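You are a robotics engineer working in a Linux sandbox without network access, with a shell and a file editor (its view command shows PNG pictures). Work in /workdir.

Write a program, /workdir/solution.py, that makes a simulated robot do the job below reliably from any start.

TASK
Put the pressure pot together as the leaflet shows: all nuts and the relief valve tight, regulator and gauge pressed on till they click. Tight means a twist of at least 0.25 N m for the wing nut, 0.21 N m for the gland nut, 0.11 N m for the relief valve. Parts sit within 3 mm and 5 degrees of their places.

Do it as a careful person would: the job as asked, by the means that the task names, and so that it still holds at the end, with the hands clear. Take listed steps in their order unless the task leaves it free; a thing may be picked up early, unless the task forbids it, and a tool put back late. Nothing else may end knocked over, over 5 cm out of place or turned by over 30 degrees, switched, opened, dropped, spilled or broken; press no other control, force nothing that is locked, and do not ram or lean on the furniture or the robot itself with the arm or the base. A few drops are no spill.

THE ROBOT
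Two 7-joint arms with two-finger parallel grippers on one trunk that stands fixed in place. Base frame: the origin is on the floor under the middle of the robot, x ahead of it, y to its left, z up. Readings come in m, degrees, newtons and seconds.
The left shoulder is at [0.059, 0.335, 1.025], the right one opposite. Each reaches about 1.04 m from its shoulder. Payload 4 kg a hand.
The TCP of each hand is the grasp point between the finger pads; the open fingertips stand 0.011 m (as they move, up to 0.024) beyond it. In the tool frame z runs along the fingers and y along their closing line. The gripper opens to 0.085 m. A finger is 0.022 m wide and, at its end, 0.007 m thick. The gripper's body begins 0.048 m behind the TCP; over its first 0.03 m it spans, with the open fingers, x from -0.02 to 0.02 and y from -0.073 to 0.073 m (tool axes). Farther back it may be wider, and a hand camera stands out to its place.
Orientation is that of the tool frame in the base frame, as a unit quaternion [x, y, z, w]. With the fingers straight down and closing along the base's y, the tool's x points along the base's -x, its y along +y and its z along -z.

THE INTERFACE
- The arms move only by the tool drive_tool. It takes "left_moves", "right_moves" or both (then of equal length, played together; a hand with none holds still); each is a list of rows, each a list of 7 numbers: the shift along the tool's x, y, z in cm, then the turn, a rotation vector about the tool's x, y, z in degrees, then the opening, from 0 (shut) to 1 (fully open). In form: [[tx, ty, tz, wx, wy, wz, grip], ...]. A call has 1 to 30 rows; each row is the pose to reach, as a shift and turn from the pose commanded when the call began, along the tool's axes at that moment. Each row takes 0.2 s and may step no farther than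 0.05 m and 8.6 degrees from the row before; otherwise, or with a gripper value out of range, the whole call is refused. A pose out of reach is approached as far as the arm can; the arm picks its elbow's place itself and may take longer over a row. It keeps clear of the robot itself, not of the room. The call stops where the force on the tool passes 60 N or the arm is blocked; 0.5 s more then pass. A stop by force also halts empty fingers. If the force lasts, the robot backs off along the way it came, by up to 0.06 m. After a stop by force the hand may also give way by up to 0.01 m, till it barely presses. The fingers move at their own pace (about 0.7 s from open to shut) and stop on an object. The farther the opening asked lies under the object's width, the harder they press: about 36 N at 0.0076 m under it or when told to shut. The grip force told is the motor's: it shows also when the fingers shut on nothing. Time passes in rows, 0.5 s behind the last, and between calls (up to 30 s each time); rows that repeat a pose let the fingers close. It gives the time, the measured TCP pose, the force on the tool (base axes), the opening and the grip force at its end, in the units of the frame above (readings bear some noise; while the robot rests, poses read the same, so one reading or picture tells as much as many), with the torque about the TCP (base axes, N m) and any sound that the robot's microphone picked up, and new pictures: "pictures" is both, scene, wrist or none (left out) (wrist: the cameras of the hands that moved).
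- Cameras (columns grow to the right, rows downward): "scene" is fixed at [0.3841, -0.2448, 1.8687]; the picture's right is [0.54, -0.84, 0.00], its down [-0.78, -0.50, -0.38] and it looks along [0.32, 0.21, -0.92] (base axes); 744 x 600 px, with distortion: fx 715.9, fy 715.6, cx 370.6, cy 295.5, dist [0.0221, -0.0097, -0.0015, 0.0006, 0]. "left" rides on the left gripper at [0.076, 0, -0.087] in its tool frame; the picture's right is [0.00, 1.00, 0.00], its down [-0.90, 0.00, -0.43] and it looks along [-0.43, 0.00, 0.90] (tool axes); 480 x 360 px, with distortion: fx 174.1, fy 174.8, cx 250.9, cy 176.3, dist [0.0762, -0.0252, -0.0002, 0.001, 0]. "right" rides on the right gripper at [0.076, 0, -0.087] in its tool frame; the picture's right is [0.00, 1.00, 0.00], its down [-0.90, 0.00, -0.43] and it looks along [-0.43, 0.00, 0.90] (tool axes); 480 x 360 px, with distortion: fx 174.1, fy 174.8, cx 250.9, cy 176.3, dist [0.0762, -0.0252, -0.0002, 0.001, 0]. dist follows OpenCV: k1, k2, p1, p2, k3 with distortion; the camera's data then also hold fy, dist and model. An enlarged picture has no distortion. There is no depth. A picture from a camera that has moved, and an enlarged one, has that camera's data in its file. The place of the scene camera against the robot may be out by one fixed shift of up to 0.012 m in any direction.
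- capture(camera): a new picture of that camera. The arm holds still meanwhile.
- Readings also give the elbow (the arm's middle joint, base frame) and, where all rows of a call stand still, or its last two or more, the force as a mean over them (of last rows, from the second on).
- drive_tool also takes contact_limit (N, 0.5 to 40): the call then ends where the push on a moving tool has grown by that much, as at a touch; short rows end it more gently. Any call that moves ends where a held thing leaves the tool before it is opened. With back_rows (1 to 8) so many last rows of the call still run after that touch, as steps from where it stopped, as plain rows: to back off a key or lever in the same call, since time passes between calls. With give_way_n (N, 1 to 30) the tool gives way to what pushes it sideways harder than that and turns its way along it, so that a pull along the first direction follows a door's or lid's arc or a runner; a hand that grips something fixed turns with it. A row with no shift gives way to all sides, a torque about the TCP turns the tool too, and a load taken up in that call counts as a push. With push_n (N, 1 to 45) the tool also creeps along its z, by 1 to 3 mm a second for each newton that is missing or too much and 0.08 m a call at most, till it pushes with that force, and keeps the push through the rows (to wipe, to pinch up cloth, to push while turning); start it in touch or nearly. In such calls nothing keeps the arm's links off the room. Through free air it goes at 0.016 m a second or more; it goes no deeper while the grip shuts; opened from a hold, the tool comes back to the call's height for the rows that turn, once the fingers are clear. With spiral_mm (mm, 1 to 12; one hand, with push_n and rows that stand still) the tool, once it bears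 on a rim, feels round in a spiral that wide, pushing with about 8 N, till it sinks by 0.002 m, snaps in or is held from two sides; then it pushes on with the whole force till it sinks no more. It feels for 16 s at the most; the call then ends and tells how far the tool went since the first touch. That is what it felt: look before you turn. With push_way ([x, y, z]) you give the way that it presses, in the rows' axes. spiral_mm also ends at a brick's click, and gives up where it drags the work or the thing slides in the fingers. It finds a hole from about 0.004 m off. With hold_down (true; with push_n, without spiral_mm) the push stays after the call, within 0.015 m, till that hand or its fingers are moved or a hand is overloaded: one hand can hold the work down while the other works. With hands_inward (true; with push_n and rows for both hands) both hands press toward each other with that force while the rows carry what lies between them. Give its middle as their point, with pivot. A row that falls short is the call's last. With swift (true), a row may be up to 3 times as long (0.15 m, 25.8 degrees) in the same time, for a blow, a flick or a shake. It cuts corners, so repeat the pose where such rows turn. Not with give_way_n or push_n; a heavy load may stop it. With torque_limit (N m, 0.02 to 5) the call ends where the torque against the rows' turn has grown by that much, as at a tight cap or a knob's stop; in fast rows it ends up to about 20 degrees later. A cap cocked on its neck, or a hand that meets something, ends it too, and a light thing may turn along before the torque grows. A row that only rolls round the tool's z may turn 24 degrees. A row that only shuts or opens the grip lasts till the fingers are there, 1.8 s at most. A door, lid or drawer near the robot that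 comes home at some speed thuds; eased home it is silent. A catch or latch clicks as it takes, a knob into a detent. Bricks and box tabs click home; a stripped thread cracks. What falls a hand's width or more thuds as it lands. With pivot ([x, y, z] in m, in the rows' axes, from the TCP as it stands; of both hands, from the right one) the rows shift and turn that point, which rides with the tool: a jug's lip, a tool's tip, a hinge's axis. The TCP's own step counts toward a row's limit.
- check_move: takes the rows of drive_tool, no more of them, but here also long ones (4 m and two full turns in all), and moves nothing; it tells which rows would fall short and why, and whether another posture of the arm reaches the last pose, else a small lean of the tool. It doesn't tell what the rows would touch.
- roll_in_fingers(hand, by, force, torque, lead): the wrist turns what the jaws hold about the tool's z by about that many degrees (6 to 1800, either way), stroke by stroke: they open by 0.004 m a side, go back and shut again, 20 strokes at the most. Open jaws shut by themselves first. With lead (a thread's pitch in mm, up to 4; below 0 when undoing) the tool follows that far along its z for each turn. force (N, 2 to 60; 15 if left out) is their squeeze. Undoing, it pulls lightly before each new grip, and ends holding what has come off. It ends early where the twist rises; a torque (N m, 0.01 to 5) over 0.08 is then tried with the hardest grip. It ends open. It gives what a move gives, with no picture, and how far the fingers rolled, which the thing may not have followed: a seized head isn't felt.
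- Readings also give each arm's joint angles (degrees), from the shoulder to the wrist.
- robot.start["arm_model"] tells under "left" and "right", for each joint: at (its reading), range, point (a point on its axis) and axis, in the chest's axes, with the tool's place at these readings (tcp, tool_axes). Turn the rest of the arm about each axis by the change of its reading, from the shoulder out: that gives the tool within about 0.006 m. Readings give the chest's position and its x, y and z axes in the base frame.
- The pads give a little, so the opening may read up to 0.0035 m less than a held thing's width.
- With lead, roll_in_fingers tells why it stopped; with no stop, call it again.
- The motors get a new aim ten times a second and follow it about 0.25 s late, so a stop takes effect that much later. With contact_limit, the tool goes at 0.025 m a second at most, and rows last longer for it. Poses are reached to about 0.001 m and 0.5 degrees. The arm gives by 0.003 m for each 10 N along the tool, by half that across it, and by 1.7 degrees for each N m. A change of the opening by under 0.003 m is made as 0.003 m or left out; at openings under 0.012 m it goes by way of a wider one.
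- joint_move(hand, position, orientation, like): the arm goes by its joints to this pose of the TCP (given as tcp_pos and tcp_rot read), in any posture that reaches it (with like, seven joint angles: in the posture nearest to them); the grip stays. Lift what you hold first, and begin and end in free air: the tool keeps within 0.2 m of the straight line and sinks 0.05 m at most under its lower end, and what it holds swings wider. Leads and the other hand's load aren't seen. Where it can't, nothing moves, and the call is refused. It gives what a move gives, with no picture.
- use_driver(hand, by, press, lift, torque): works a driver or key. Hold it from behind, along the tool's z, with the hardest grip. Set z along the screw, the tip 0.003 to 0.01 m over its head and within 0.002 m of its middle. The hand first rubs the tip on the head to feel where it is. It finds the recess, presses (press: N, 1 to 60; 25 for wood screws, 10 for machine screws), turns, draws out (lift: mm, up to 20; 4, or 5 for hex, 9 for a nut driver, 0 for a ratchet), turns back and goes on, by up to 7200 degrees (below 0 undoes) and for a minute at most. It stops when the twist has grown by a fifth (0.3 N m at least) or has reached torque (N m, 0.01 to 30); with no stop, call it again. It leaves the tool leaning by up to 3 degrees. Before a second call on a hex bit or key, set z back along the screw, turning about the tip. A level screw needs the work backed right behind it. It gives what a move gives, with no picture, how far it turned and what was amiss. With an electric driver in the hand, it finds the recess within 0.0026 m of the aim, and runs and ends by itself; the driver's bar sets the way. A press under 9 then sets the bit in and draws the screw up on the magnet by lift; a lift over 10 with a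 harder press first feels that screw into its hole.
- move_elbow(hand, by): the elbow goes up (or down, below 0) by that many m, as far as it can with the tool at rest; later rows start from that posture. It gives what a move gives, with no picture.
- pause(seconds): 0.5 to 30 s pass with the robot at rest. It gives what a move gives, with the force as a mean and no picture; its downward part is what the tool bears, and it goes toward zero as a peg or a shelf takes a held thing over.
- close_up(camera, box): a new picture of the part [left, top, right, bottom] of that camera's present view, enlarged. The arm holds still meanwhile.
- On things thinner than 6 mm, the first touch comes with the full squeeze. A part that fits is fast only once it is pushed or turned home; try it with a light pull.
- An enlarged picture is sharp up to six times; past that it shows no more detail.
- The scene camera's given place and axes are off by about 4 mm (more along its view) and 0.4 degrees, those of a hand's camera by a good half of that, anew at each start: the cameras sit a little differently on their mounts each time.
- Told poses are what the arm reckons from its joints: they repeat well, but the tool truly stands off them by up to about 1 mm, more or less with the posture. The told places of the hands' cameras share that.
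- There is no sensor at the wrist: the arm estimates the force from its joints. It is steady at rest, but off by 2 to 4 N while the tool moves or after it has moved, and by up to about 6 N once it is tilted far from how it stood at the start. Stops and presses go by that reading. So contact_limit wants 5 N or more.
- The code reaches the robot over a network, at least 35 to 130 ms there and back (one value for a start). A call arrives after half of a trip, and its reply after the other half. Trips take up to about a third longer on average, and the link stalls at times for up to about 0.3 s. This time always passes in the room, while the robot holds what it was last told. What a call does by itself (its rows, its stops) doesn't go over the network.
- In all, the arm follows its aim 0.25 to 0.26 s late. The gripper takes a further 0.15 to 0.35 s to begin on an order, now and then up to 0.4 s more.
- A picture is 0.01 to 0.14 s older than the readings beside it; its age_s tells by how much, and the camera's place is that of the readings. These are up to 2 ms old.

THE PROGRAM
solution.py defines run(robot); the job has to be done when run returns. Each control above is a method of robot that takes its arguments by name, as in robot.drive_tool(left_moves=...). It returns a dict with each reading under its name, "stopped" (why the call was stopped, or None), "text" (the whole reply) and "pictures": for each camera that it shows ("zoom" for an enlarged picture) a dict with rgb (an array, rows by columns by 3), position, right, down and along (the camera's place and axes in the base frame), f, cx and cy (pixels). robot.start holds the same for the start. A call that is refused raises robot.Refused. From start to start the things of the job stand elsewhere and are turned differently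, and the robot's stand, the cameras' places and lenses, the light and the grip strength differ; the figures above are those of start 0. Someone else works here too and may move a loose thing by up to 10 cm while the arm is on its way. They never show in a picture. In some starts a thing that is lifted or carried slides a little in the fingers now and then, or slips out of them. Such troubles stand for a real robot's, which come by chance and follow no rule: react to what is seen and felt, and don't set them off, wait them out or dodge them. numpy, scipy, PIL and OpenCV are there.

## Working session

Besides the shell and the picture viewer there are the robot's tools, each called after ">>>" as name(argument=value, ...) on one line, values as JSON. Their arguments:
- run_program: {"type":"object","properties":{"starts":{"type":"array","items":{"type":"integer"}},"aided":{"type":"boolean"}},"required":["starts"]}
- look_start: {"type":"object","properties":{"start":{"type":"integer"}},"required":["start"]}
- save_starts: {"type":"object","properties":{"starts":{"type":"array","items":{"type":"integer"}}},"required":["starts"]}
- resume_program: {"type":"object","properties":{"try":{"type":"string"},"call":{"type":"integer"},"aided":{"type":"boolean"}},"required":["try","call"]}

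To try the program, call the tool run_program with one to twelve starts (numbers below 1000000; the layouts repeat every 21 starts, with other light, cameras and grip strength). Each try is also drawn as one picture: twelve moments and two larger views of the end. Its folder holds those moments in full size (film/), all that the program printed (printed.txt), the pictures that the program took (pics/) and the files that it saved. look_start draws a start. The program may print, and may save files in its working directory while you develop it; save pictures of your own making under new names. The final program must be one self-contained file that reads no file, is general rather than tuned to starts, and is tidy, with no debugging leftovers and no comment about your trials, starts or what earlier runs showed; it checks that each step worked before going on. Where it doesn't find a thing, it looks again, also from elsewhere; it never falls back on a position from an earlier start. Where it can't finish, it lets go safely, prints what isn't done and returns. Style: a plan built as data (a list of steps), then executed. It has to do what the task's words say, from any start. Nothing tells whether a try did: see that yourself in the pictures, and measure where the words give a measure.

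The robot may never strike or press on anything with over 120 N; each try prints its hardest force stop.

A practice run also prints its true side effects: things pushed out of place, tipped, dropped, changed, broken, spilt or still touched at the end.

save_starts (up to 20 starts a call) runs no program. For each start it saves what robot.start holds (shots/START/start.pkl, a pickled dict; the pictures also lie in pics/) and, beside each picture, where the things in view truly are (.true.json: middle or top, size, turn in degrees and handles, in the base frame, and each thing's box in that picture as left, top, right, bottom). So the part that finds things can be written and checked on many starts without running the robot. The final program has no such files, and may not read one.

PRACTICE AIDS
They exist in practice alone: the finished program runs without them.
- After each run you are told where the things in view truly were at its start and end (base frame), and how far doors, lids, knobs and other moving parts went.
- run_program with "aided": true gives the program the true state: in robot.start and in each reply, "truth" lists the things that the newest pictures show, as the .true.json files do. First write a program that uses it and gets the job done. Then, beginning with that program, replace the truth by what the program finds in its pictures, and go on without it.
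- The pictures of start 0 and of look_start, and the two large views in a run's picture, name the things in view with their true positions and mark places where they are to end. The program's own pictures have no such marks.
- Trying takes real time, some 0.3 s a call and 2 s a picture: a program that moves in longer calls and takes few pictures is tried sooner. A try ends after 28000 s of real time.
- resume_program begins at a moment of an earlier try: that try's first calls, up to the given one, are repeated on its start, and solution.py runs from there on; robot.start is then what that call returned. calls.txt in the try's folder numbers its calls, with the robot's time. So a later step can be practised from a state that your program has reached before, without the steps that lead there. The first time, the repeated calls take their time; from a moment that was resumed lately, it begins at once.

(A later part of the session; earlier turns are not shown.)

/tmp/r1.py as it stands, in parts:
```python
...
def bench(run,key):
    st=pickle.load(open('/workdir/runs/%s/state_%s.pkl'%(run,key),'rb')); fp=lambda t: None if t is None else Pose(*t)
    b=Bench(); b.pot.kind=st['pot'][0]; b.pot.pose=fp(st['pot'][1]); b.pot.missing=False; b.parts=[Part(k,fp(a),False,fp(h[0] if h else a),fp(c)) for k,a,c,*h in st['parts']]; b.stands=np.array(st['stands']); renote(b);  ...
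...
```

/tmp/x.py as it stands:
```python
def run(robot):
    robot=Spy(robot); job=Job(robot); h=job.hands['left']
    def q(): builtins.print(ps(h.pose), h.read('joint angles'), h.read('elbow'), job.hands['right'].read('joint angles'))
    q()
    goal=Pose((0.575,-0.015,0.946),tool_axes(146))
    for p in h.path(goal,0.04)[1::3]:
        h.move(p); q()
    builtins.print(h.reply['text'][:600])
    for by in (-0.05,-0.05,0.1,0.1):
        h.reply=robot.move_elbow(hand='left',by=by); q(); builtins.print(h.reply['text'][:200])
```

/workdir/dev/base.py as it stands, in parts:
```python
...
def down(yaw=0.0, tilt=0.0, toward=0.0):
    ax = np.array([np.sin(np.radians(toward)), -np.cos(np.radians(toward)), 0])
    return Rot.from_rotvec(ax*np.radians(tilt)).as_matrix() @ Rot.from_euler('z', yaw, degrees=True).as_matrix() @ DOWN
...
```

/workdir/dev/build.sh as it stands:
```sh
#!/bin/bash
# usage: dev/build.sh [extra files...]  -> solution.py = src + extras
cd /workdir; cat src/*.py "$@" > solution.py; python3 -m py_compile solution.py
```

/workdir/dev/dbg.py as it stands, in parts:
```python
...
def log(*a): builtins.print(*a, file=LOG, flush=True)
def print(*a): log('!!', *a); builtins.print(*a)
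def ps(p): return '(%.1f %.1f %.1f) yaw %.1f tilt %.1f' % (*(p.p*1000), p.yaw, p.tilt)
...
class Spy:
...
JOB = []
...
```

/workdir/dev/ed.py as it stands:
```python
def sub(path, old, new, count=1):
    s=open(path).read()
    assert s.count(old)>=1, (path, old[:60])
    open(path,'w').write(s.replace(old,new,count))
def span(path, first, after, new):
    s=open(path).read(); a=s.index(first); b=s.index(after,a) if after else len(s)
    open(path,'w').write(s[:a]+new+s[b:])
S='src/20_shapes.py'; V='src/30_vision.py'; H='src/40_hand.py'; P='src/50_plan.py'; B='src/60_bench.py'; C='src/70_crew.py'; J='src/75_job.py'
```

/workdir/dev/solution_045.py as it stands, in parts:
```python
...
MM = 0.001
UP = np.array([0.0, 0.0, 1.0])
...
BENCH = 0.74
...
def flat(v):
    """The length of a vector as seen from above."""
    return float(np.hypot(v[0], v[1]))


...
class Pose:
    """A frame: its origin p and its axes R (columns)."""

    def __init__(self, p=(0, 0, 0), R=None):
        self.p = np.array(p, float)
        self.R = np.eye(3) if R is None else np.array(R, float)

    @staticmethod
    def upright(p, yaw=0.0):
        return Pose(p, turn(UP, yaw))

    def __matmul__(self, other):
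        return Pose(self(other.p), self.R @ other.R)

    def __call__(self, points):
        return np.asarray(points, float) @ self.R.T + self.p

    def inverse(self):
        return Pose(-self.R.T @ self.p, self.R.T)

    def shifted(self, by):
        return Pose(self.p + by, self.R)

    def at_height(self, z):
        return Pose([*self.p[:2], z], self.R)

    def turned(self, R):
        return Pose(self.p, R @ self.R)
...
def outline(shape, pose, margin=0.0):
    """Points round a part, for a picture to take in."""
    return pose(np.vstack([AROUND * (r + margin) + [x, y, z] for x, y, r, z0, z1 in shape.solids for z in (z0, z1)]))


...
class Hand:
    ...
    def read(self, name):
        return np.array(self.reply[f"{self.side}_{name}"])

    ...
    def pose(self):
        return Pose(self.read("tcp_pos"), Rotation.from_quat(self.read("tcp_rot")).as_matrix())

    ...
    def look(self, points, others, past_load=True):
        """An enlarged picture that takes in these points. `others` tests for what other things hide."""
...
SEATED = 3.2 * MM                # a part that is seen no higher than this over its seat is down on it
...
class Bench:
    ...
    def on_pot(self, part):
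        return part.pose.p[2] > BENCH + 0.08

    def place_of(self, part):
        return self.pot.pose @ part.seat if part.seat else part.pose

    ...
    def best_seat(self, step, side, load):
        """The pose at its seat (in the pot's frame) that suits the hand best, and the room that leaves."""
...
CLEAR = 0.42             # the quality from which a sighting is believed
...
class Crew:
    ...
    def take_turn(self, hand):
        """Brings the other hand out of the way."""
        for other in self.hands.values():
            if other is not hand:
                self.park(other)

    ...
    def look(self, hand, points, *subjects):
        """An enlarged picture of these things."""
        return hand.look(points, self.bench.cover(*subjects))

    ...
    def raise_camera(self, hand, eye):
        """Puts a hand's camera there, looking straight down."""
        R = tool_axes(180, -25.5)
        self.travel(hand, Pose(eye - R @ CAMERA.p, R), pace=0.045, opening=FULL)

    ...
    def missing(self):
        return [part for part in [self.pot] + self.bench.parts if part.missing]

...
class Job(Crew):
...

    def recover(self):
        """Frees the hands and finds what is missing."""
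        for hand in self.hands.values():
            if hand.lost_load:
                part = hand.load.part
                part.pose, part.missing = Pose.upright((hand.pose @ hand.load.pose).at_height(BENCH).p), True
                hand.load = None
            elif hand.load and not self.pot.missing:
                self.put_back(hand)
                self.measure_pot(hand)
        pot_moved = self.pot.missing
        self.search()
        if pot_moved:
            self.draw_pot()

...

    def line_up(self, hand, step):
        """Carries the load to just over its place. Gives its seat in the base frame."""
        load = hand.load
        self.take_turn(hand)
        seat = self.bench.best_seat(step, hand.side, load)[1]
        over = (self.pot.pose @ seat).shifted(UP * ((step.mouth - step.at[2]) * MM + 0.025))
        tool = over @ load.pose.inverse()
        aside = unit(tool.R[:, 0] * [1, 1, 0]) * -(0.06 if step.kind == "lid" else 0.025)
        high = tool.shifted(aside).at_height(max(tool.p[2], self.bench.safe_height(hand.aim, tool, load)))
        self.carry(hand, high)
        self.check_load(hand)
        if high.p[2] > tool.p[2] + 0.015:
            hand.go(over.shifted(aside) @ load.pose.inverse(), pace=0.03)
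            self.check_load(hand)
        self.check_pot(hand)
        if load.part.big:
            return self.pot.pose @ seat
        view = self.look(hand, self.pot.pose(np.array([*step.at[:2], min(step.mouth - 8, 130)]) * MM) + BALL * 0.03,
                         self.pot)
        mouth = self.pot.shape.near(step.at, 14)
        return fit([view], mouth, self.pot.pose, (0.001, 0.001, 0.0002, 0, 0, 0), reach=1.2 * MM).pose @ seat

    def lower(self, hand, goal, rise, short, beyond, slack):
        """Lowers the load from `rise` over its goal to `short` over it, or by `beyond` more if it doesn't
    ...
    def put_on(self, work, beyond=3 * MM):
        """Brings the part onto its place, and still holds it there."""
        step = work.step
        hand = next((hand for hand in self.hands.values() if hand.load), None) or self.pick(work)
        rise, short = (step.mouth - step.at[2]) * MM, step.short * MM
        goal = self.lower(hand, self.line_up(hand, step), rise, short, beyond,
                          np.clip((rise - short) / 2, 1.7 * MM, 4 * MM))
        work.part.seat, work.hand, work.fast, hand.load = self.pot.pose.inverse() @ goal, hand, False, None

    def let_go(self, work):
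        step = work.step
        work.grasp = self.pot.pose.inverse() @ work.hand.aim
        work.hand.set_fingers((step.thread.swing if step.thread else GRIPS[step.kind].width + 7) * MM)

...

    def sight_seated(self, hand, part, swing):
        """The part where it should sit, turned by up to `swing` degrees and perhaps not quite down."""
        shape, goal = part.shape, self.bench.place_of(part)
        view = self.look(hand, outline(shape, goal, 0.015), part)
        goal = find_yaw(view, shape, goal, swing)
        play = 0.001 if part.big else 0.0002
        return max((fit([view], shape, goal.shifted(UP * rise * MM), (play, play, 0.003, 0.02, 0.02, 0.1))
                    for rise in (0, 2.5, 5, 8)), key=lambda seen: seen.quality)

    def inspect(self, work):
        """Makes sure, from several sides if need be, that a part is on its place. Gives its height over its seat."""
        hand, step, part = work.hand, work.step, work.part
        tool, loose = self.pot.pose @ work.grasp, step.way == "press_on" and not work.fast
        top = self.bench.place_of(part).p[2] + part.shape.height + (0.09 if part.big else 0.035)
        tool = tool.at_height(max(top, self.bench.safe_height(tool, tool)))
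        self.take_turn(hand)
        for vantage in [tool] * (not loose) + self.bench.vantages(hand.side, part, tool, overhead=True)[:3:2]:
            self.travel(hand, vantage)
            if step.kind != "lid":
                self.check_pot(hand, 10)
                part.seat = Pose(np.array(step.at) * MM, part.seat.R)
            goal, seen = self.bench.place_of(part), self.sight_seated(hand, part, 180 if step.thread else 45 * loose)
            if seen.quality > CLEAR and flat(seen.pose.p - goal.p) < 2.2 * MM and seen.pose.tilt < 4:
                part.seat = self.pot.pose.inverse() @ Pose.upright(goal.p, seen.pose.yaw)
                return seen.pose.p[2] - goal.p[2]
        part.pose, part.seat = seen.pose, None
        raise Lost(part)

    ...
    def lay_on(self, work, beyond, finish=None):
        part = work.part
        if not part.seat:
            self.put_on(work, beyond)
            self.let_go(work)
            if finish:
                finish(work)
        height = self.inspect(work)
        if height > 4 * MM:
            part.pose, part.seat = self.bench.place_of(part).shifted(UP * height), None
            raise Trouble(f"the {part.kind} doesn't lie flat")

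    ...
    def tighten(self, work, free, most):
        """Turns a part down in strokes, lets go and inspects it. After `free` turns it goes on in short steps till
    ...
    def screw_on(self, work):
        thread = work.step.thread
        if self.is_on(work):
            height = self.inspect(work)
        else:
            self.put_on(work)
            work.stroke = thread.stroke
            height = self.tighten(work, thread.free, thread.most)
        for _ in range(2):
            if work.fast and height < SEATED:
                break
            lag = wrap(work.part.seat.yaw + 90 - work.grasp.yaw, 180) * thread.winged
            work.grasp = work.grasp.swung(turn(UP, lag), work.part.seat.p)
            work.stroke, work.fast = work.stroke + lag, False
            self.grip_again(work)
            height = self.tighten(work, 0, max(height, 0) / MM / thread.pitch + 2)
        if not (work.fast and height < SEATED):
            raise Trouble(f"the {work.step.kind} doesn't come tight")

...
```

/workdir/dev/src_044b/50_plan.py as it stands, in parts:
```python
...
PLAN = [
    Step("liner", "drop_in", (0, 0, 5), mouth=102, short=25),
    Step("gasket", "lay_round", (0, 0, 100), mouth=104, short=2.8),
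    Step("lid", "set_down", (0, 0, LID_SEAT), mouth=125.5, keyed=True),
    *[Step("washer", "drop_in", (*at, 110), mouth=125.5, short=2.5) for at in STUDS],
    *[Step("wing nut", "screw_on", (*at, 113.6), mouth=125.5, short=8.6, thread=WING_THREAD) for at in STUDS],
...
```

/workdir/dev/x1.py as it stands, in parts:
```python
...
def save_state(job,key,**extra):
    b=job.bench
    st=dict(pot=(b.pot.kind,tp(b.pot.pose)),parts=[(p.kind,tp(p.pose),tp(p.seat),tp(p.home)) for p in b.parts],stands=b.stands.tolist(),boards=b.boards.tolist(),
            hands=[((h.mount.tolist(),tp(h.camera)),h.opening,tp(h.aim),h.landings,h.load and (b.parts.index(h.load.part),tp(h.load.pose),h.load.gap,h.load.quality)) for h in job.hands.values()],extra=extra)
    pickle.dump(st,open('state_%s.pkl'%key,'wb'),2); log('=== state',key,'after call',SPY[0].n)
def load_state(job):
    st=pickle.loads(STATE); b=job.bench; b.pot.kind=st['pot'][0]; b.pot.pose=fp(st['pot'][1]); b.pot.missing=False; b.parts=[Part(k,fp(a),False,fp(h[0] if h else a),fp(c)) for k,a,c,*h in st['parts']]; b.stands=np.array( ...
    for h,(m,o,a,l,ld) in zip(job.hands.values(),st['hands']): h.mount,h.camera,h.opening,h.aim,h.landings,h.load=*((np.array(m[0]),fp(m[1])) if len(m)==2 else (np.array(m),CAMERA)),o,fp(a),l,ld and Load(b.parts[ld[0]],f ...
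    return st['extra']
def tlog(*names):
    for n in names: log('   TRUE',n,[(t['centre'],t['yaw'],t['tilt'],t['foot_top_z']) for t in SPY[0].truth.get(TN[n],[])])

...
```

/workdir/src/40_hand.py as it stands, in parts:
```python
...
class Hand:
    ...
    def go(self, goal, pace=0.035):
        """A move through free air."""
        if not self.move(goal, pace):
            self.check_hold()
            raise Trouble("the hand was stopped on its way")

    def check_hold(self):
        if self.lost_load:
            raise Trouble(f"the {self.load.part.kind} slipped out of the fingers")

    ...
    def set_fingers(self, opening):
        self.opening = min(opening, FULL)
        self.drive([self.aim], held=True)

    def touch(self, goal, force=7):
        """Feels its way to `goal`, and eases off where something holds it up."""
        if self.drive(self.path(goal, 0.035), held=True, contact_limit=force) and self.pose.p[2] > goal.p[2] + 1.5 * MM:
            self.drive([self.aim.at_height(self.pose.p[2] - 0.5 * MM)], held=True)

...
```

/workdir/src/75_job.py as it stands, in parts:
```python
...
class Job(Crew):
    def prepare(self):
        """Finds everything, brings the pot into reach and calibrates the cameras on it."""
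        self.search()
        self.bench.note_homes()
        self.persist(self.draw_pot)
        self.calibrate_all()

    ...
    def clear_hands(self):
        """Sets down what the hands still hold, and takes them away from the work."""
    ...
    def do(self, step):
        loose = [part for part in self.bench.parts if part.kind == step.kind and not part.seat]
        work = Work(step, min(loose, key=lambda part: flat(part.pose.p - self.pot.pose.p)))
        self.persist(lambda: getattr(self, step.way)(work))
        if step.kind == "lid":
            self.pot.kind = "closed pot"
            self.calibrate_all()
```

View /tmp/a.png

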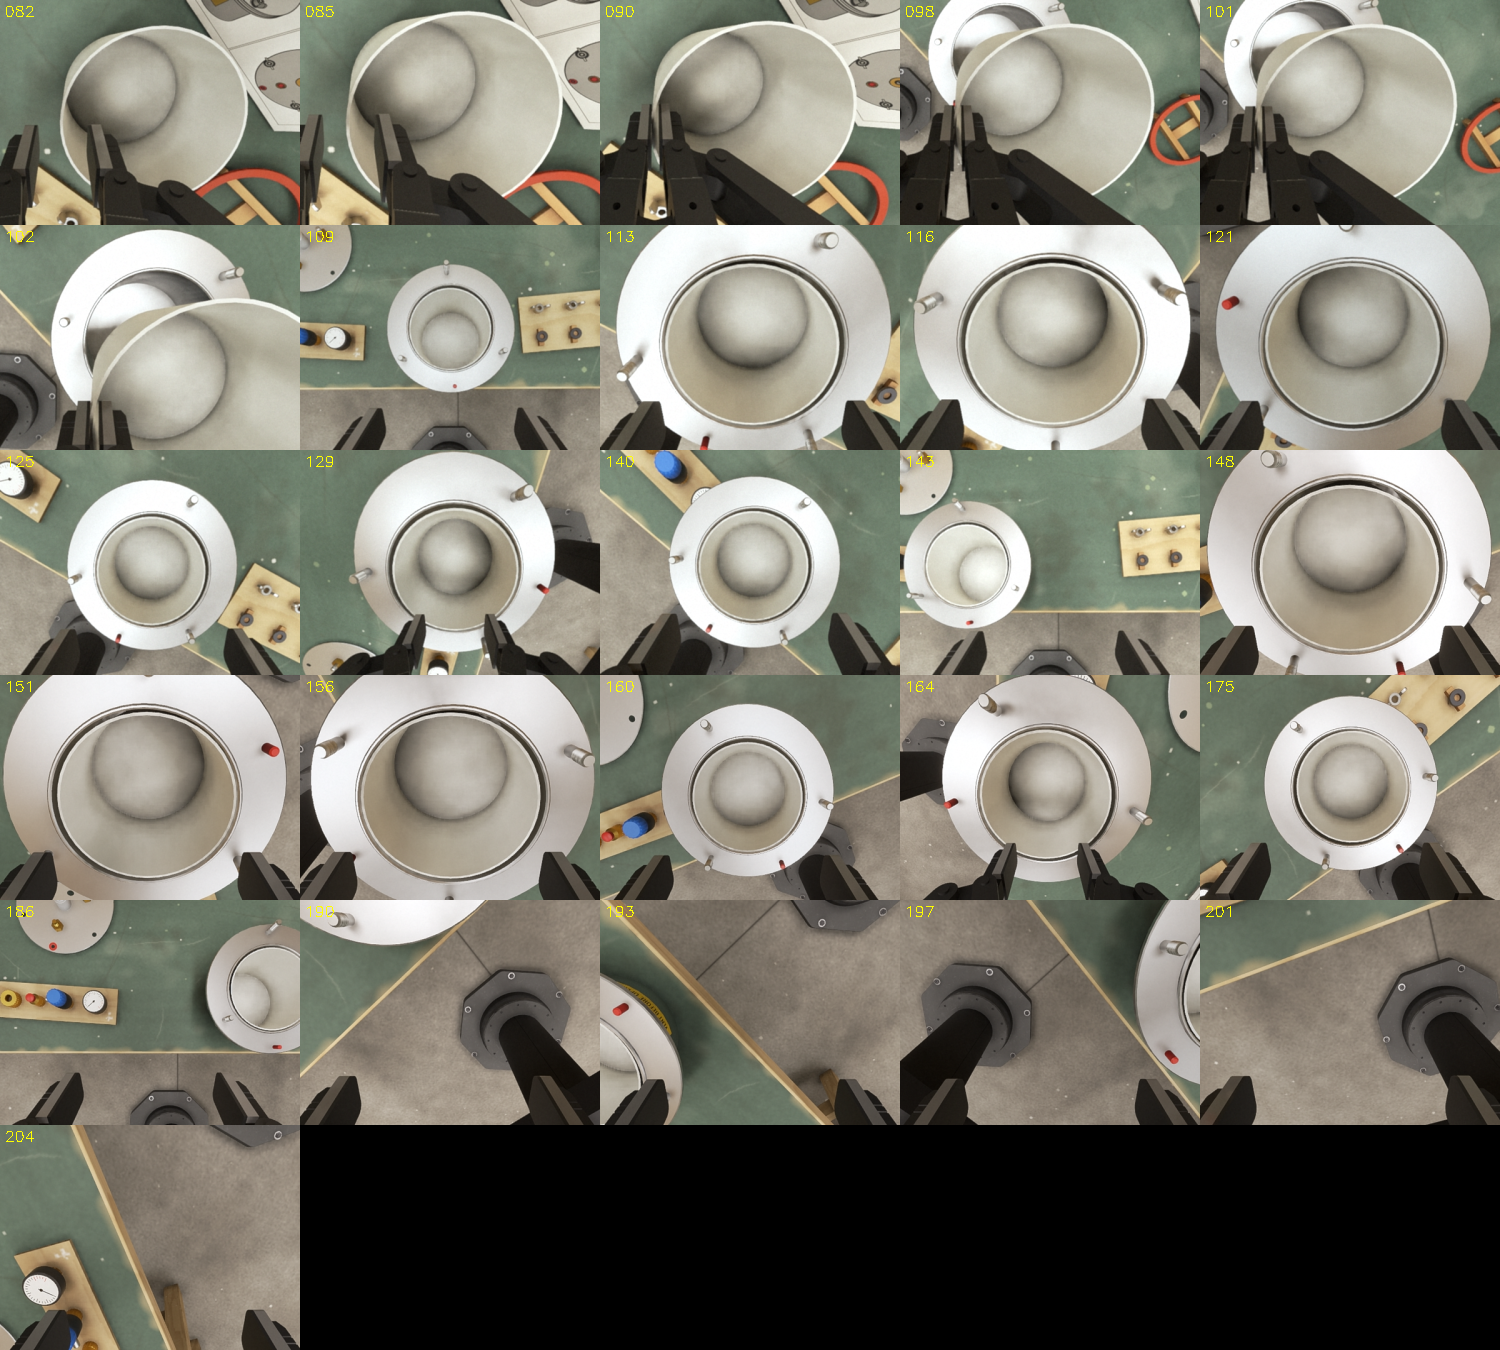

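```bash
cd /workdir && sed -n 135,262p src/60_bench.py; grep -n "lost_load\|def check_hold" -A3 src/40_hand.py | head -70; cat dev/slip.py; cat dev/b1.py
```

```text
        self.boards = np.zeros((0, 5))               # what the other parts wait on
        self.rims = np.zeros((0, 5))                 # of those boards, going by the parts on them

    def note_homes(self):
        """Notes where the parts stand at first, and from that where the things are that they stand on."""
        for part in self.parts:
            part.home = part.pose
        washers, nuts, (tube,), (gauge,) = (
            np.array([part.home.p * [1, 1, 0] for part in self.parts if part.kind == kind])
            for kind in ("washer", "wing nut", "tube", "gauge"))
        middle = np.vstack([washers, nuts]).mean(0)
        along, across, _ = np.linalg.svd(np.vstack([washers, nuts]) - middle)[2]
        bars = [[*(washer + across * off * MM)[:2], 0.0055, 0, BENCH + 0.016]
                for washer in washers for off in range(-12, 13, 6)]
        self.stands = np.array([[*tube[:2], 0.035, 0, BENCH + 0.045], *bars])
        self.boards = np.array([[*part.home.p[:2], part.shape.radius + 0.035, 0, BENCH + 0.022]
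                                for part in self.parts if part.levels[0] > BENCH])
        self.rims = np.array(rim_of(middle, along, 0.2, 0.11)
                             + rim_of(tube + unit(gauge - tube) * 0.12, gauge - tube, 0.29, 0.07))

    @property
    def deck(self):
        """The middle of the pot's top."""
        return self.pot.pose.at_height(BENCH + DECKS[self.pot.kind] * MM).p

    def on_pot(self, part):
        return part.pose.p[2] > BENCH + 0.08

    def place_of(self, part):
        return self.pot.pose @ part.seat if part.seat else part.pose

    def solids(self, *but, sure=False):
        """All things but these, as upright cylinders; if `sure`, only those whose place is known."""
        things = [part for part in [self.pot] + self.parts if part not in but and self.place_of(part)
                  and not (sure and (self.pot if part.seat else part).missing)]
        return np.vstack([np.zeros((0, 5))] + [cylinders(part.shape, self.place_of(part)) for part in things])

    def obstacles(self, but=None):
        """Everything but one part, as cylinders that reach down to the bench."""
        return np.vstack([self.stands, self.solids(but)]) * [1, 1, 1, 0, 1]

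    def cover(self, *but):
        """A test for what all things but these hide."""
        solids = self.solids(*but, sure=True)
        return lambda points, eye: behind(solids, points + 2.5 * MM * unit(eye - points), eye, 0.5 * MM)

    def viewer(self, part):
        """A test for the share of a part that shows to the camera of a tool."""
        hidden = self.cover(part)
        points = self.place_of(part)(AROUND * part.shape.radius + part.shape.middle)
        return lambda tool: 1 - hidden(points, (tool @ CAMERA).p).mean()

    def vantages(self, side, part, tool, overhead):
        """That pose of a tool at several rolls, those first that show the part best, if asked from `overhead`."""
        shows = self.viewer(part)
        tools = [tool] + [tool.spun(roll) for roll in (45, -45, 90, -90, 135, -135, 180)]
        if overhead:
            tools = [tool.shifted((self.place_of(part).p - (tool @ CAMERA).p) * [1, 1, 0]) for tool in tools]
            tools = [tool.at_height(max(tool.p[2], self.safe_height(tool, tool))) for tool in tools]
        return sorted(tools, key=lambda tool: -min(shows(tool), 0.9)
                      * (min(spin_left(side, tool), reach_left(side, tool)) > 0))

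    def free_spots(self, side):
        """Places on the bare bench that this hand reaches, the best first."""
        taken = np.vstack([self.obstacles(), self.boards])

        def worth(spot):
            room = (np.hypot(*(taken[:, :2] - spot[:2]).T) - taken[:, 2] - 0.5 * (taken[:, 4] - BENCH)).min()
            reach = reach_left(side, Pose(spot + UP * 0.22, POINTING_DOWN))
            return min(room, 0.07, 5 * reach) - 0.03 * flat(spot - self.pot.pose.p)
        spots = [np.array([x, y, BENCH])
                 for x in np.arange(FRONT + 0.06, 0.8, 0.015) for y in np.arange(-0.5, 0.5, 0.02)]
        return sorted(spots, key=worth, reverse=True)[:25]

    def room_round(self, points, but):
        """How far these points keep from the other things on their way down."""
        things, rims = (clearance(points, solids[solids[:, 4] > points[:, 2].min() + 0.5 * MM])
                        for solids in (self.obstacles(but), self.rims))
        return min(things, max(rims, rims / 10))

    def room_for(self, tool, gap, but):
        return self.room_round(tool(hand_points(gap)), but)

    def safe_height(self, start, goal, load=None):
        """The TCP's height at which the hand and its load clear all things between two poses."""
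        below, around = 0.03, 0.105
        if load:
            shape = load.part.shape
            below = max(below, *(end.p[2] - cylinders(shape, end @ load.pose)[:, 3].min() for end in (start, goal)))
            around = max(around, *(flat(end.R @ load.pose.p) + shape.radius + 0.02 for end in (start, goal)))
        things = self.obstacles(load and load.part)
        way = start.p[:2] + np.linspace(0, 1, 20)[:, None] * (goal.p - start.p)[:2]
        near = np.linalg.norm(way[:, None] - things[:, :2], axis=2).min(0) < things[:, 2] + around
        return max([BENCH + 0.045, *things[near, 4]]) + below + (0.03 if load and load.part.big else 0.018)

    def relief(self, but, margin):
        """The height of all things but one, grown by a margin all round, as a function of points."""
        def cell(points):
            return np.clip(np.rint((points[..., :2] + (0, 1)) / 0.004), 0, 499).astype(int)
        heights = np.full((500, 500), BENCH, np.float32)
        for thing in sorted(np.vstack([self.obstacles(but), self.boards]), key=lambda thing: thing[4]):
            cv2.circle(heights, cell(thing)[::-1].tolist(), int((thing[2] + margin) / 0.004) + 1, float(thing[4]), -1)
        return lambda points: heights[tuple(cell(points).T)] + margin

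    def way_in(self, hand, goal):
        """Where, beside the pot and well away from the bench's edge, a hand can bring its load
        while keeping it low; None if that isn't lower than `goal`."""
        load, pot = hand.load, self.pot.pose.p
        relief = self.relief(load.part, 0.022 if load.part.big else 0.012)
        body = np.vstack([hand_points(round(load.gap, 3))[::2], outline(load.part.shape, load.pose)])
        way, options = np.sign(hand.aim(load.pose.p)[1] - pot[1]), [(goal.p[2], None)]
        for azimuth, distance in product((40, 55, 70, 90), (0.125, 0.15, 0.175)):
            spot = pot + toward(way * azimuth) * (distance + load.part.shape.radius)
            via = goal.shifted(spot - goal(load.pose.p)).at_height(goal.p[2])
            if min(reach_left(hand.side, via), spin_left(hand.side, via)) > 0 and spot[0] < 0.76:
                passing = (tool.at_height(0)(body)
                           for tool in [hand.aim] + hand.path(via.at_height(hand.aim.p[2]), 0.02))
                z = max(hand.aim.p[2], *((relief(points) - points[:, 2]).max() for points in passing))
                options.append((z + 0.1 * distance + 0.3 * max(FRONT + 0.19 - spot[0], 0), via.at_height(z)))
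        return min(options, key=lambda option: option[0])[1]

    def spot_margin(self, spot, wanted):
        """How well the pot would stand there: in reach of upright hands, and clear of the other things."""
        pot = Pose(spot, self.pot.pose.R)
        way = self.pot.pose.p + np.linspace(0, 1, 9)[:, None] * (spot - self.pot.pose.p)
        margins = [spot[0] - FRONT - 0.06]
        for step, part in zip(PLAN, self.parts):
            if not part.seat and part.pose and not self.on_pot(part):
132:    def lost_load(self):
133-        return self.load is not None and self.gap < self.opening + 0.8 * MM
134-
135-    @property
--
221:    def check_hold(self):
222:        if self.lost_load:
223-            raise Trouble(f"the {self.load.part.kind} slipped out of the fingers")
224-
225-    def shift(self, by, **options):

# fault injection: let go of each part once somewhere on its way, and see whether the program recovers
RNG=[None]; DROPPED=set(); CHANCE={'liner':0.3,'gasket':0.5,'lid':0.3,'washer':0.55,'wing nut':0.4}
_carry=Job.carry
def carry(self,hand,goal):
    part=hand.load.part; rng=RNG[0]
    if id(part) in DROPPED or rng.random()>globals().get('P_ALL',CHANCE.get(part.kind,0.85)): DROPPED.add(id(part)); return _carry(self,hand,goal)
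    DROPPED.add(id(part)); poses=[]; aim=hand.aim
    def go(g,pace=0.035): poses.extend(hand.path(g,pace)); hand.aim=g
    hand.go=go
    try: _carry(self,hand,goal)
    finally: del hand.go; hand.aim=aim
    k=int(len(poses)*rng.uniform(0,1)**1.3*(0.6 if part.big else 1)); poses=poses[:k+4]+[poses[-1]]*max(0,k+4-len(poses))
    if k>10: [hand.drive(poses[i:min(i+21,k-10)]) for i in range(0,k-10,21)]; poses=poses[k-10:]
    rows=[]
    for i,p in enumerate(poses):
        s=hand.aim.inverse()@p; rows.append([*(100*s.p),*Rotation.from_matrix(s.R).as_rotvec(degrees=True),hand.opening/FULL if i<len(poses)-4 else min(1,(hand.load.gap+0.012)/FULL)])
    hand.reply=hand.robot.drive_tool(**{hand.side+'_moves':np.array(rows).tolist()}); hand.aim=poses[-1]; hand.at_rest=False
    hand.go(hand.aim.shifted(UP*0.03)) if 0 else None
    log('DROP',part.kind,'row %d'%k,ps(hand.pose@hand.load.pose))
    load,hand.load=hand.load,None; o=hand.opening; hand.opening=min(FULL,load.gap+0.012); hand.go(hand.aim.shifted(UP*0.04)); hand.load=load; hand.set_fingers(o); hand.check_hold()
    log('DROP still held')
    return _carry(self,hand,goal)
Job.carry=carry
def tighten(self,work,free,most):
    hand=work.hand; hand.twist(self.bench.place_of(work.part).p,work.stroke,work.step.thread.pitch*MM); self.let_go(work); work.fast=True; return 0
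Job.tighten=tighten
def run(robot):
    robot=Spy(robot); job=Job(robot); JOB.append(job); first=0
    RNG[0]=np.random.default_rng(int(abs(robot.start['left_tcp_pos'][0])*1e6)+globals().get('SEED',0))
    try:
        if 'STATE' in globals(): first=load_state(job)['next']
        else: job.prepare(); save_state(job,0,next=0)
    except Exception: log('FAILED',traceback.format_exc()); return
    for i,step in list(enumerate(PLAN))[first:globals().get('LAST',99)]:
        if i in globals().get('SKIP',()): continue
        t=time.time(); n=robot.n; robot.limit=n+300
        try: job.do(step); log('RESULT',i,step.kind,'ok','%d calls %.0fs'%(robot.n-n,time.time()-t))
        except Exception as e:
            robot.limit=1e9
            log('RESULT',i,step.kind,'FAIL',e,'%d calls %.0fs'%(robot.n-n,time.time()-t),'' if isinstance(e,Trouble) else traceback.format_exc())
            try: job.clear_hands(); robot.capture(camera='scene'); log('  where',[(t['centre'],t['tilt']) for t in robot.fresh.get(TN[step.kind],[])])
            except Exception: log(traceback.format_exc()); return
            if i<3: return
            bad=[p for p in job.bench.parts if p.kind==step.kind and not p.seat]; bad=([p for p in bad if p.missing or id(p) in DROPPED] or bad or [None])[0]
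            if bad: bad.seat,bad.pose,bad.missing=Pose(np.array(step.at)*MM),None,False
        save_state(job,i+1,next=i+1)
    robot.limit=1e9; job.clear_hands()
"""dev build: src + dbg + x1 + extras; optional state from RUN:KEY"""
import sys,glob,base64,py_compile
parts=[open(f).read() for f in sorted(glob.glob('/workdir/src/*.py'))+['/workdir/dev/dbg.py','/workdir/dev/x1.py']]
for a in sys.argv[1:]:
    if ':' in a:
        run,key=a.split(':'); f=glob.glob('/workdir/runs/%03d_*%s/state_%s.pkl'%(int(run.split('_')[0]),'start'+run.split('_')[1] if '_' in run else '',key))[0]
        parts.append('STATE=%r\n'%open(f,'rb').read())
    else: parts.append(open(a).read())
open('/workdir/solution.py','w').write('\n'.join(parts)); py_compile.compile('/workdir/solution.py',doraise=True)
```

```bash
cd /workdir
cp -r src dev/src_045 && cat > /tmp/e1.py <<'EOF'
exec(open('dev/ed.py').read())
sub(B,'''    def on_pot(self, part):
        return part.pose.p[2] > BENCH + 0.08
''','''    def on_pot(self, part):
        """Whether a loose part lies on the pot or in it."""
        return part.pose.p[2] > BENCH + 0.08 or flat(part.pose.p - self.pot.pose.p) < 0.03
''')
sub(J,'''    def recover(self):
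        """Frees the hands and finds what is missing."""
        for hand in self.hands.values():
            if hand.lost_load:
                part = hand.load.part
                part.pose, part.missing = Pose.upright((hand.pose @ hand.load.pose).at_height(BENCH).p), True
                hand.load = None
''','''    @staticmethod
    def note_slip(hand):
        """Notes where the hand has lost its load."""
        part = hand.load.part
        part.pose, part.missing = Pose.upright((hand.pose @ hand.load.pose).at_height(BENCH).p), True
        hand.load = None

    def recover(self):
        """Frees the hands and finds what is missing."""
        for hand in self.hands.values():
            if hand.lost_load:
                self.note_slip(hand)
''')
sub(J,'''    def line_up(self, hand, step):
        """Carries the load to just over its place. Gives its seat in the base frame."""
        load = hand.load
        self.take_turn(hand)
        seat = self.bench.best_seat(step, hand.side, load)[1]
''','''    def line_up(self, hand, step, seat):
        """Carries the load to just over its seat on the pot. Gives that seat in the base frame."""
        load = hand.load
        self.take_turn(hand)
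''')
sub(J,'''        rise, short = (step.mouth - step.at[2]) * MM, step.short * MM
        goal = self.lower(hand, self.line_up(hand, step), rise, short, beyond,
                          np.clip((rise - short) / 2, 1.7 * MM, 4 * MM))
        work.part.seat, work.hand, work.fast, hand.load = self.pot.pose.inverse() @ goal, hand, False, None
''','''        seat = self.bench.best_seat(step, hand.side, hand.load)[1]
        rise, short = (step.mouth - step.at[2]) * MM, step.short * MM
        try:
            goal = self.lower(hand, self.line_up(hand, step, seat), rise, short, beyond,
                              np.clip((rise - short) / 2, 1.7 * MM, 4 * MM))
        except Trouble:
            if hand.lost_load:
                self.look_in_place(work, hand, seat)
            raise
        work.part.seat, work.hand, work.fast, hand.load = self.pot.pose.inverse() @ goal, hand, False, None

    def look_in_place(self, work, hand, seat):
        """Looks whether a part that has slipped out over its seat has fallen onto it. Then it counts as put on."""
        part, goal = work.part, self.pot.pose @ seat
        grasp = seat.shifted(UP * work.step.short * MM) @ hand.load.pose.inverse()
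        self.note_slip(hand)
        if flat(part.pose.p - goal.p) < 0.03 + part.shape.radius:
            self.raise_camera(hand, goal.at_height(BENCH + 0.38).p - (0.04, 0, 0))
            seen = self.sight_seated(hand, part, goal, 45)
            if seen.quality > CLEAR and flat(seen.pose.p - goal.p) < 4 * MM:
                part.seat, part.missing, work.hand, work.grasp, work.fast = seat, False, hand, grasp, False
''')
sub(J,'''    def sight_seated(self, hand, part, swing):
        """The part where it should sit, turned by up to `swing` degrees and perhaps not quite down."""
        shape, goal = part.shape, self.bench.place_of(part)
        view = self.look(hand, outline(shape, goal, 0.015), part)
''','''    def sight_seated(self, hand, part, goal, swing):
        """The part where it should sit, turned by up to `swing` degrees and perhaps not quite down."""
        shape = part.shape
        view = self.look(hand, outline(shape, goal, 0.015), part)
''')
sub(J,'''            goal, seen = self.bench.place_of(part), self.sight_seated(hand, part, 180 if step.thread else 45 * loose)
''','''            goal = self.bench.place_of(part)
            seen = self.sight_seated(hand, part, goal, 180 if step.thread else 45 * loose)
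''')
sub(J,'''        if not part.seat:
            self.put_on(work, beyond)
            self.let_go(work)
            if finish:
                finish(work)
        height = self.inspect(work)
''','''        if part.seat:
            self.inspect(work)
        else:
            self.put_on(work, beyond)
            self.let_go(work)
        if finish:
            finish(work)
        height = self.inspect(work)
''')
sub(J,'''            self.put_on(work)
            work.stroke = thread.stroke
''','''            work.stroke = thread.stroke
            self.put_on(work)
''')
sub(J,'''            height = self.tighten(work, 0, max(height, 0) / MM / thread.pitch + 2)
''','''            free, most = np.maximum([height - SEATED, height], 0) / (thread.pitch * MM) + (0, 2)
            height = self.tighten(work, free, most)
''')
EOF
python3 /tmp/e1.py && bash dev/build.sh && grep -n "sight_seated\|line_up\|def put_on\|def lower" dev/*.py | grep -v solution_ | cut -c1-160; cat dev/full.py; cat dev/x1.py | cut -c1-200 | head -70
```

```text
dev/dbg.py:107:        if name not in ('check_load','check_pot','sight_seated'): log('>', name, *[getattr(getattr(x, 'step', x), 'kind', None) or getattr(x, 'si
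dev/dbg.py:111:for n in 'check_load check_pot sight_seated run_round carry search calibrate draw_pot pick line_up inspect recover screw_on press_on put_back tig

def run(robot):
    robot=Spy(robot); job=Job(robot); JOB.append(job); first=0
    try:
        if 'STATE' in globals(): first=load_state(job)['next']
        else: job.prepare(); save_state(job,0,next=0)
        for i,step in list(enumerate(PLAN))[first:globals().get('LAST',99)]:
            if i in globals().get('SKIP',()): continue
            job.do(step); save_state(job,i+1,next=i+1)
        log('ALL DONE')
    except Exception:
        log('FAILED',traceback.format_exc()); builtins.print('FAILED')
    job.clear_hands()

def tp(p): return None if p is None else (p.p.tolist(),p.R.tolist())
def fp(t): return None if t is None else Pose(*t)
def save_state(job,key,**extra):
    b=job.bench
    st=dict(pot=(b.pot.kind,tp(b.pot.pose)),parts=[(p.kind,tp(p.pose),tp(p.seat),tp(p.home)) for p in b.parts],stands=b.stands.tolist(),boards=b.boards.tolist(),
            hands=[((h.mount.tolist(),tp(h.camera)),h.opening,tp(h.aim),h.landings,h.load and (b.parts.index(h.load.part),tp(h.load.pose),h.load.gap,h.load.quality)) for h in job.hands.values()],extra
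    pickle.dump(st,open('state_%s.pkl'%key,'wb'),2); log('=== state',key,'after call',SPY[0].n)
def load_state(job):
    st=pickle.loads(STATE); b=job.bench; b.pot.kind=st['pot'][0]; b.pot.pose=fp(st['pot'][1]); b.pot.missing=False; b.parts=[Part(k,fp(a),False,fp(h[0] if h else a),fp(c)) for k,a,c,*h in st['parts']]
    for h,(m,o,a,l,ld) in zip(job.hands.values(),st['hands']): h.mount,h.camera,h.opening,h.aim,h.landings,h.load=*((np.array(m[0]),fp(m[1])) if len(m)==2 else (np.array(m),CAMERA)),o,fp(a),l,ld and L
    return st['extra']
def tlog(*names):
    for n in names: log('   TRUE',n,[(t['centre'],t['yaw'],t['tilt'],t['foot_top_z']) for t in SPY[0].truth.get(TN[n],[])])

def renote(b):
    poses=[p.pose for p in b.parts]
    for p in b.parts: p.pose=p.home
    b.note_homes()
    for p,q in zip(b.parts,poses): p.pose=q
```

```bash
cd /workdir && sed -n 160,262p src/40_hand.py
```

```text
        rows = [[*(100 * step.p), *Rotation.from_matrix(step.R).as_rotvec(degrees=True), self.opening / FULL]
                for step in (self.aim.inverse() @ pose for pose in poses)]
        try:
            self.reply = self.robot.drive_tool(**{f"{self.side}_moves": np.array(rows).tolist()}, **options)
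        except self.robot.Refused as refusal:
            raise Trouble(f"a move was refused: {refusal}") from refusal
        going = not self.reply["stopped"]
        self.at_rest, self.landed = False, going and not held
        arrived = going and "out of reach" not in self.reply["text"]
        self.aim, self.landings = (poses[-1], self.landings) if arrived else (self.pose, 0)
        if self.landed and self.astray:
            self.rest()
        return going

    @property
    def astray(self):
        off = self.aim.inverse() @ self.pose
        return np.linalg.norm(off.p) > 1.6 * MM or Rotation.from_matrix(off.R).magnitude() > 0.012

    def rest(self):
        """Lets the arm come to rest, and learns from where it lands what its command amounts to."""
        if not self.at_rest:
            self.reply, self.at_rest = self.robot.pause(seconds=0.5), True
            if self.landed:
                self.landings = 1 if self.astray else min(self.landings + 1, 4)
                off = self.aim.inverse() @ self.pose
                share = Rotation.from_rotvec(Rotation.from_matrix(off.R).as_rotvec() / self.landings)
                self.aim @= Pose(off.p / self.landings, share.as_matrix())

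    def path(self, goal, pace):
        """Poses on the straight way to `goal`, rolling the way round that the wrist allows."""
        start = self.aim
        (swing0, yaw0), (swing1, yaw1) = swing_and_twist(start.R), swing_and_twist(goal.R)
        spin0 = self.roll + wrap(spin(self.side, start) - self.roll)
        roll = wrap(yaw1 - yaw0)
        if abs(roll) > 12:
            roll += 360 * round((spin(self.side, goal) - spin0 - roll) / 360)
        angle = abs(roll) + np.degrees(np.linalg.norm(swing1 - swing0))
        rows = max(np.linalg.norm(goal.p - start.p) / pace, angle / 8)
        t = np.linspace(0, 1, int(np.ceil(max(rows, 1))) + 1)[1:]
        if rows > 2:
            t = np.r_[t[0] / 3, t[:-1], 1 - t[0] / 3, 1]
        return [Pose(start.p + s * (goal.p - start.p),
                     Rotation.from_rotvec(swing0 + s * (swing1 - swing0)).as_matrix() @ tool_axes(yaw0 + s * roll))
                for s in t]

    def move(self, goal, pace=0.035, **options):
        """Goes straight to `goal`, `pace` m a row; True if nothing stopped it."""
        for _ in range(6):
            poses = self.path(goal, pace)
            going = self.drive(poses[:21], **options)
            if len(poses) <= 21 or not going:
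                return going
        return False

    def go(self, goal, pace=0.035):
        """A move through free air."""
        if not self.move(goal, pace):
            self.check_hold()
            raise Trouble("the hand was stopped on its way")

    def check_hold(self):
        if self.lost_load:
            raise Trouble(f"the {self.load.part.kind} slipped out of the fingers")

    def shift(self, by, **options):
        return self.move(self.aim.shifted(by), **options)

    def set_fingers(self, opening):
        self.opening = min(opening, FULL)
        self.drive([self.aim], held=True)

    def touch(self, goal, force=7):
        """Feels its way to `goal`, and eases off where something holds it up."""
        if self.drive(self.path(goal, 0.035), held=True, contact_limit=force) and self.pose.p[2] > goal.p[2] + 1.5 * MM:
            self.drive([self.aim.at_height(self.pose.p[2] - 0.5 * MM)], held=True)

    def twist(self, axis, degrees, pitch=0.0, **options):
        """Turns clockwise about an upright axis, sinking along a thread of that pitch. Gives how far it came."""
        start = self.aim
        poses = [start.swung(turn(UP, -angle), axis).shifted(-UP * pitch * angle / 360)
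                 for angle in np.linspace(0, degrees, int(np.ceil(abs(degrees) / 8)) + 1)[1:]]
        return degrees if self.drive(poses, held=True, **options) else (start.yaw - self.aim.yaw + 20) % 360 - 20

    def cover(self, with_load):
        """A test for what the fingers and their load now hide."""
        back, load = self.pose.inverse(), self.load if with_load else None
        boxes = hand_boxes(self.gap)[:10] + np.array([-1, 1])[:, None] * 1.2 * MM

        def hidden(points, eye):
            points, eye = back(points), back(eye)
            covered = behind_boxes(boxes, points, eye)
            if load:
                inside = load.pose.inverse()
                covered |= behind(load.part.shape.solids, inside(points), inside(eye), 1.5 * MM)
            return covered
        return hidden

    def look(self, points, others, past_load=True):
        """An enlarged picture that takes in these points. `others` tests for what other things hide."""
        self.rest()
        camera, fingers = self.pose @ self.camera, self.cover(past_load)
        q = camera.inverse()(points)
```

```bash
cd /workdir && cat > dev/slip2.py <<'EOF'

# fault injection: let go of each part once over its place (while lowering, or just before)
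RNG=[None]; DROPPED=set(); INPUT=[False]
def drop(hand,why):
    load,o=hand.load,hand.opening; log('DROP',load.part.kind,why,ps(hand.pose@load.pose))
    hand.load=None; hand.set_fingers(load.gap+0.010); hand.go(hand.aim.shifted(UP*0.04)); hand.load=load; hand.set_fingers(o); hand.check_hold(); log('DROP still held')
_line_up=Job.line_up
def line_up(self,hand,step,seat):
    goal=_line_up(self,hand,step,seat); load=hand.load; rng=RNG[0]
    if id(load.part) in DROPPED: return goal
    DROPPED.add(id(load.part)); u=rng.random()
    if u<(P_ASIDE if step.kind in('liner','gasket','washer') else 0): drop(hand,'aside')
    elif u<P_DROP:
        rise=(step.mouth-step.at[2])*MM; h=rng.uniform(step.short*MM+0.002,rise+0.012)
        hand.go(goal.shifted(UP*(rise+0.012))@load.pose.inverse(),pace=0.02); hand.touch(goal.shifted(UP*h)@load.pose.inverse()); drop(hand,'at %.1f over seat, mouth %.1f'%(h/MM,rise/MM))
    return goal
Job.line_up=line_up
_lip=Job.look_in_place
def look_in_place(self,work,hand,seat):
    _lip(self,work,hand,seat); log('GATE',work.part.kind,'on' if work.part.seat else 'off'); tlog(work.part.kind,'pot')
Job.look_in_place=look_in_place
def run(robot):
    robot=Spy(robot); job=Job(robot); JOB.append(job); first=0
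    RNG[0]=np.random.default_rng(int(abs(robot.start['left_tcp_pos'][0])*1e6)+globals().get('SEED',0))
    try:
        if 'STATE' in globals(): first=load_state(job)['next']
        else: job.prepare(); save_state(job,0,next=0)
        for i,step in list(enumerate(PLAN))[first:globals().get('LAST',99)]:
            n=robot.n; job.do(step); log('RESULT',i,step.kind,'ok',robot.n-n); save_state(job,i+1,next=i+1)
        log('ALL DONE')
    except Exception:
        log('FAILED',traceback.format_exc()); builtins.print('FAILED')
    job.clear_hands()
EOF
echo "P_ASIDE=0; P_DROP=1; LAST=4" > /tmp/x.py; python3 dev/b1.py /tmp/x.py dev/slip2.py; sed -n 95,125p dev/dbg.py | cut -c1-260; grep -n "^TN" dev/*.py | cut -c1-300 | head -2
```

```text
        log('  assign', kind, *['%.2f %s' % (max([f.score for f in c if flat(f.pose.p - p.p) < 0.012] or [0]), versus(kind, p) or ps(p)) for p in mine], '| next', ['%.2f (%.0f %.0f)' % (f.score, *(f.pose.p[:2]*1000)) for f in c if all(flat(f.pose.p - p.p) > 0.
Crew.assign = assign
_make_out = make_out
def make_out(views, part):
    QUIET[0] = 1
    try: r = _make_out(views, part)
    finally: QUIET[0] = 0
    NFIT[0] += 1; log('  made out', part.kind, 'q%.2f' % r.quality, ps(r.pose), true_line(part.kind, r.pose)); show(views[:1], FALLEN[part.kind], r.pose, r, 'make_out', part.kind)
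    return r
def traced(cls, name):
    f = getattr(cls, name)
    def g(self, *a, **k):
        if name not in ('check_load','check_pot','sight_seated'): log('>', name, *[getattr(getattr(x, 'step', x), 'kind', None) or getattr(x, 'side', '') for x in a])
        try: return f(self, *a, **k)
        finally: flush(name)
    setattr(cls, name, g)
for n in 'check_load check_pot sight_seated run_round carry search calibrate draw_pot pick line_up inspect recover screw_on press_on put_back tighten grip_again push_on_top examine pick_fallen'.split():
    if hasattr(Job, n): traced(Job, n)
JOB = []
_look = Hand.look; LOOKS = open('looks.pkl', 'wb')
def look(self, points, others, past_load=True):
    v = _look(self, points, others, past_load); spy = SPY[0]
    import sys; f = sys._getframe(1); who = []
    while f and len(who) < 6: who.append(f.f_code.co_name); f = f.f_back
    pickle.dump(dict(n=spy.n, side=self.side, tool=(self.pose.p, self.pose.R), told=(v.told.p, v.told.R), mount=self.mount, gap=self.gap, who=who, truth=spy.fresh, pot=JOB and JOB[0].pot.pose and (JOB[0].pot.pose.p, JOB[0].pot.pose.R), aim=(self.aim.p, self.ai
                     load=self.load and (self.load.part.kind, self.load.pose.p, self.load.pose.R), pic={k: x for k, x in spy.last.items() if k != 'rgb'},
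                     jpg=cv2.imencode('.jpg', v.rgb[..., ::-1], [cv2.IMWRITE_JPEG_QUALITY, 97])[1].tobytes()), LOOKS); LOOKS.flush()
    return v
Hand.look = look
dev/dbg.py:34:TN={'pot':'pressure pot','closed pot':'pressure pot','liner':'pot liner','gasket':'lid gasket','lid':'pot lid','tube':'pick-up tube','washer':'clamp washer','wing nut':'wing nut','gland nut':'gland nut','valve':'relief valve','regulator':'air regulator','gauge':'air gauge'}
dev/lib.py:60:TN={'pot':'pressure pot','liner':'pot liner','gasket':'lid gasket','lid':'pot lid','tube':'pick-up tube','washer':'clamp washer','wing nut':'wing nut','gland nut':'gland nut','valve':'relief valve','regulator':'air regulator','gauge':'air gauge','board':'nut board','block':'fittings bl
```

>>> run_program(starts=[192], aided=true)

```text
start 192: the program ran to its end; ended at 345 s after 240 calls; force stops 0; side effects: none; picture: runs/047_start192/film.png
truly, at the start (base frame, m): pressure pot middle [0.68, 0.002, 0.803], turned -86.0 degrees; pot liner middle [0.784, -0.181, 0.787], turned -91.0 degrees; lid gasket middle [0.773, -0.396, 0.754], turned -89.0 degrees; pot lid middle [0.773, 0.281, 0.757], turned -106.0 degrees; pick-up tube middle [0.587, 0.424, 0.824], turned -93.0 degrees; clamp washer middle [0.581, -0.189, 0.758], turned -85.0 degrees; clamp washer middle [0.587, -0.254, 0.758], turned -85.0 degrees; clamp washer middle [0.592, -0.319, 0.758], turned -85.0 degrees; wing nut middle [0.636, -0.185, 0.758], turned -85.0 degrees; wing nut middle [0.642, -0.249, 0.758], turned -85.0 degrees; wing nut middle [0.647, -0.314, 0.758], turned -85.0 degrees; gland nut middle [0.584, 0.361, 0.756], turned -93.0 degrees; relief valve middle [0.581, 0.309, 0.766], turned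 -93.0 degrees; air regulator middle [0.579, 0.261, 0.777], turned -93.0 degrees; air gauge middle [0.575, 0.194, 0.766], turned -93.0 degrees; nut board middle [0.615, -0.252, 0.748], turned -85.0 degrees
truly, at the end (base frame, m): pressure pot middle [0.576, -0.014, 0.803], turned -87.0 degrees; pot liner middle [0.577, -0.014, 0.792], turned -90.0 degrees; lid gasket middle [0.576, -0.014, 0.842], turned -69.0 degrees; pot lid middle [0.576, -0.014, 0.861], turned -87.0 degrees; pick-up tube middle [0.587, 0.424, 0.824], turned -93.0 degrees; clamp washer middle [0.659, -0.009, 0.852], turned -75.0 degrees; clamp washer middle [0.587, -0.254, 0.758], turned -85.0 degrees; clamp washer middle [0.592, -0.319, 0.758], turned -85.0 degrees; wing nut middle [0.636, -0.185, 0.758], turned -85.0 degrees; wing nut middle [0.642, -0.249, 0.758], turned -85.0 degrees; wing nut middle [0.647, -0.314, 0.758], turned -85.0 degrees; gland nut middle [0.584, 0.361, 0.756], turned -93.0 degrees; relief valve middle [0.581, 0.309, 0.766], turned -93.0 degrees; air regulator middle [0.579, 0.261, 0.777], turned -93.0 degrees; air gauge middle [0.575, 0.194, 0.766], turned -93.0 degrees; fittings block middle [0.581, 0.304, 0.762], turned -93.0 degrees
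trouble: the liner slipped out of the fingers
trouble: the gasket slipped out of the fingers
trouble: the lid slipped out of the fingers
trouble: the washer slipped out of the fingers
```

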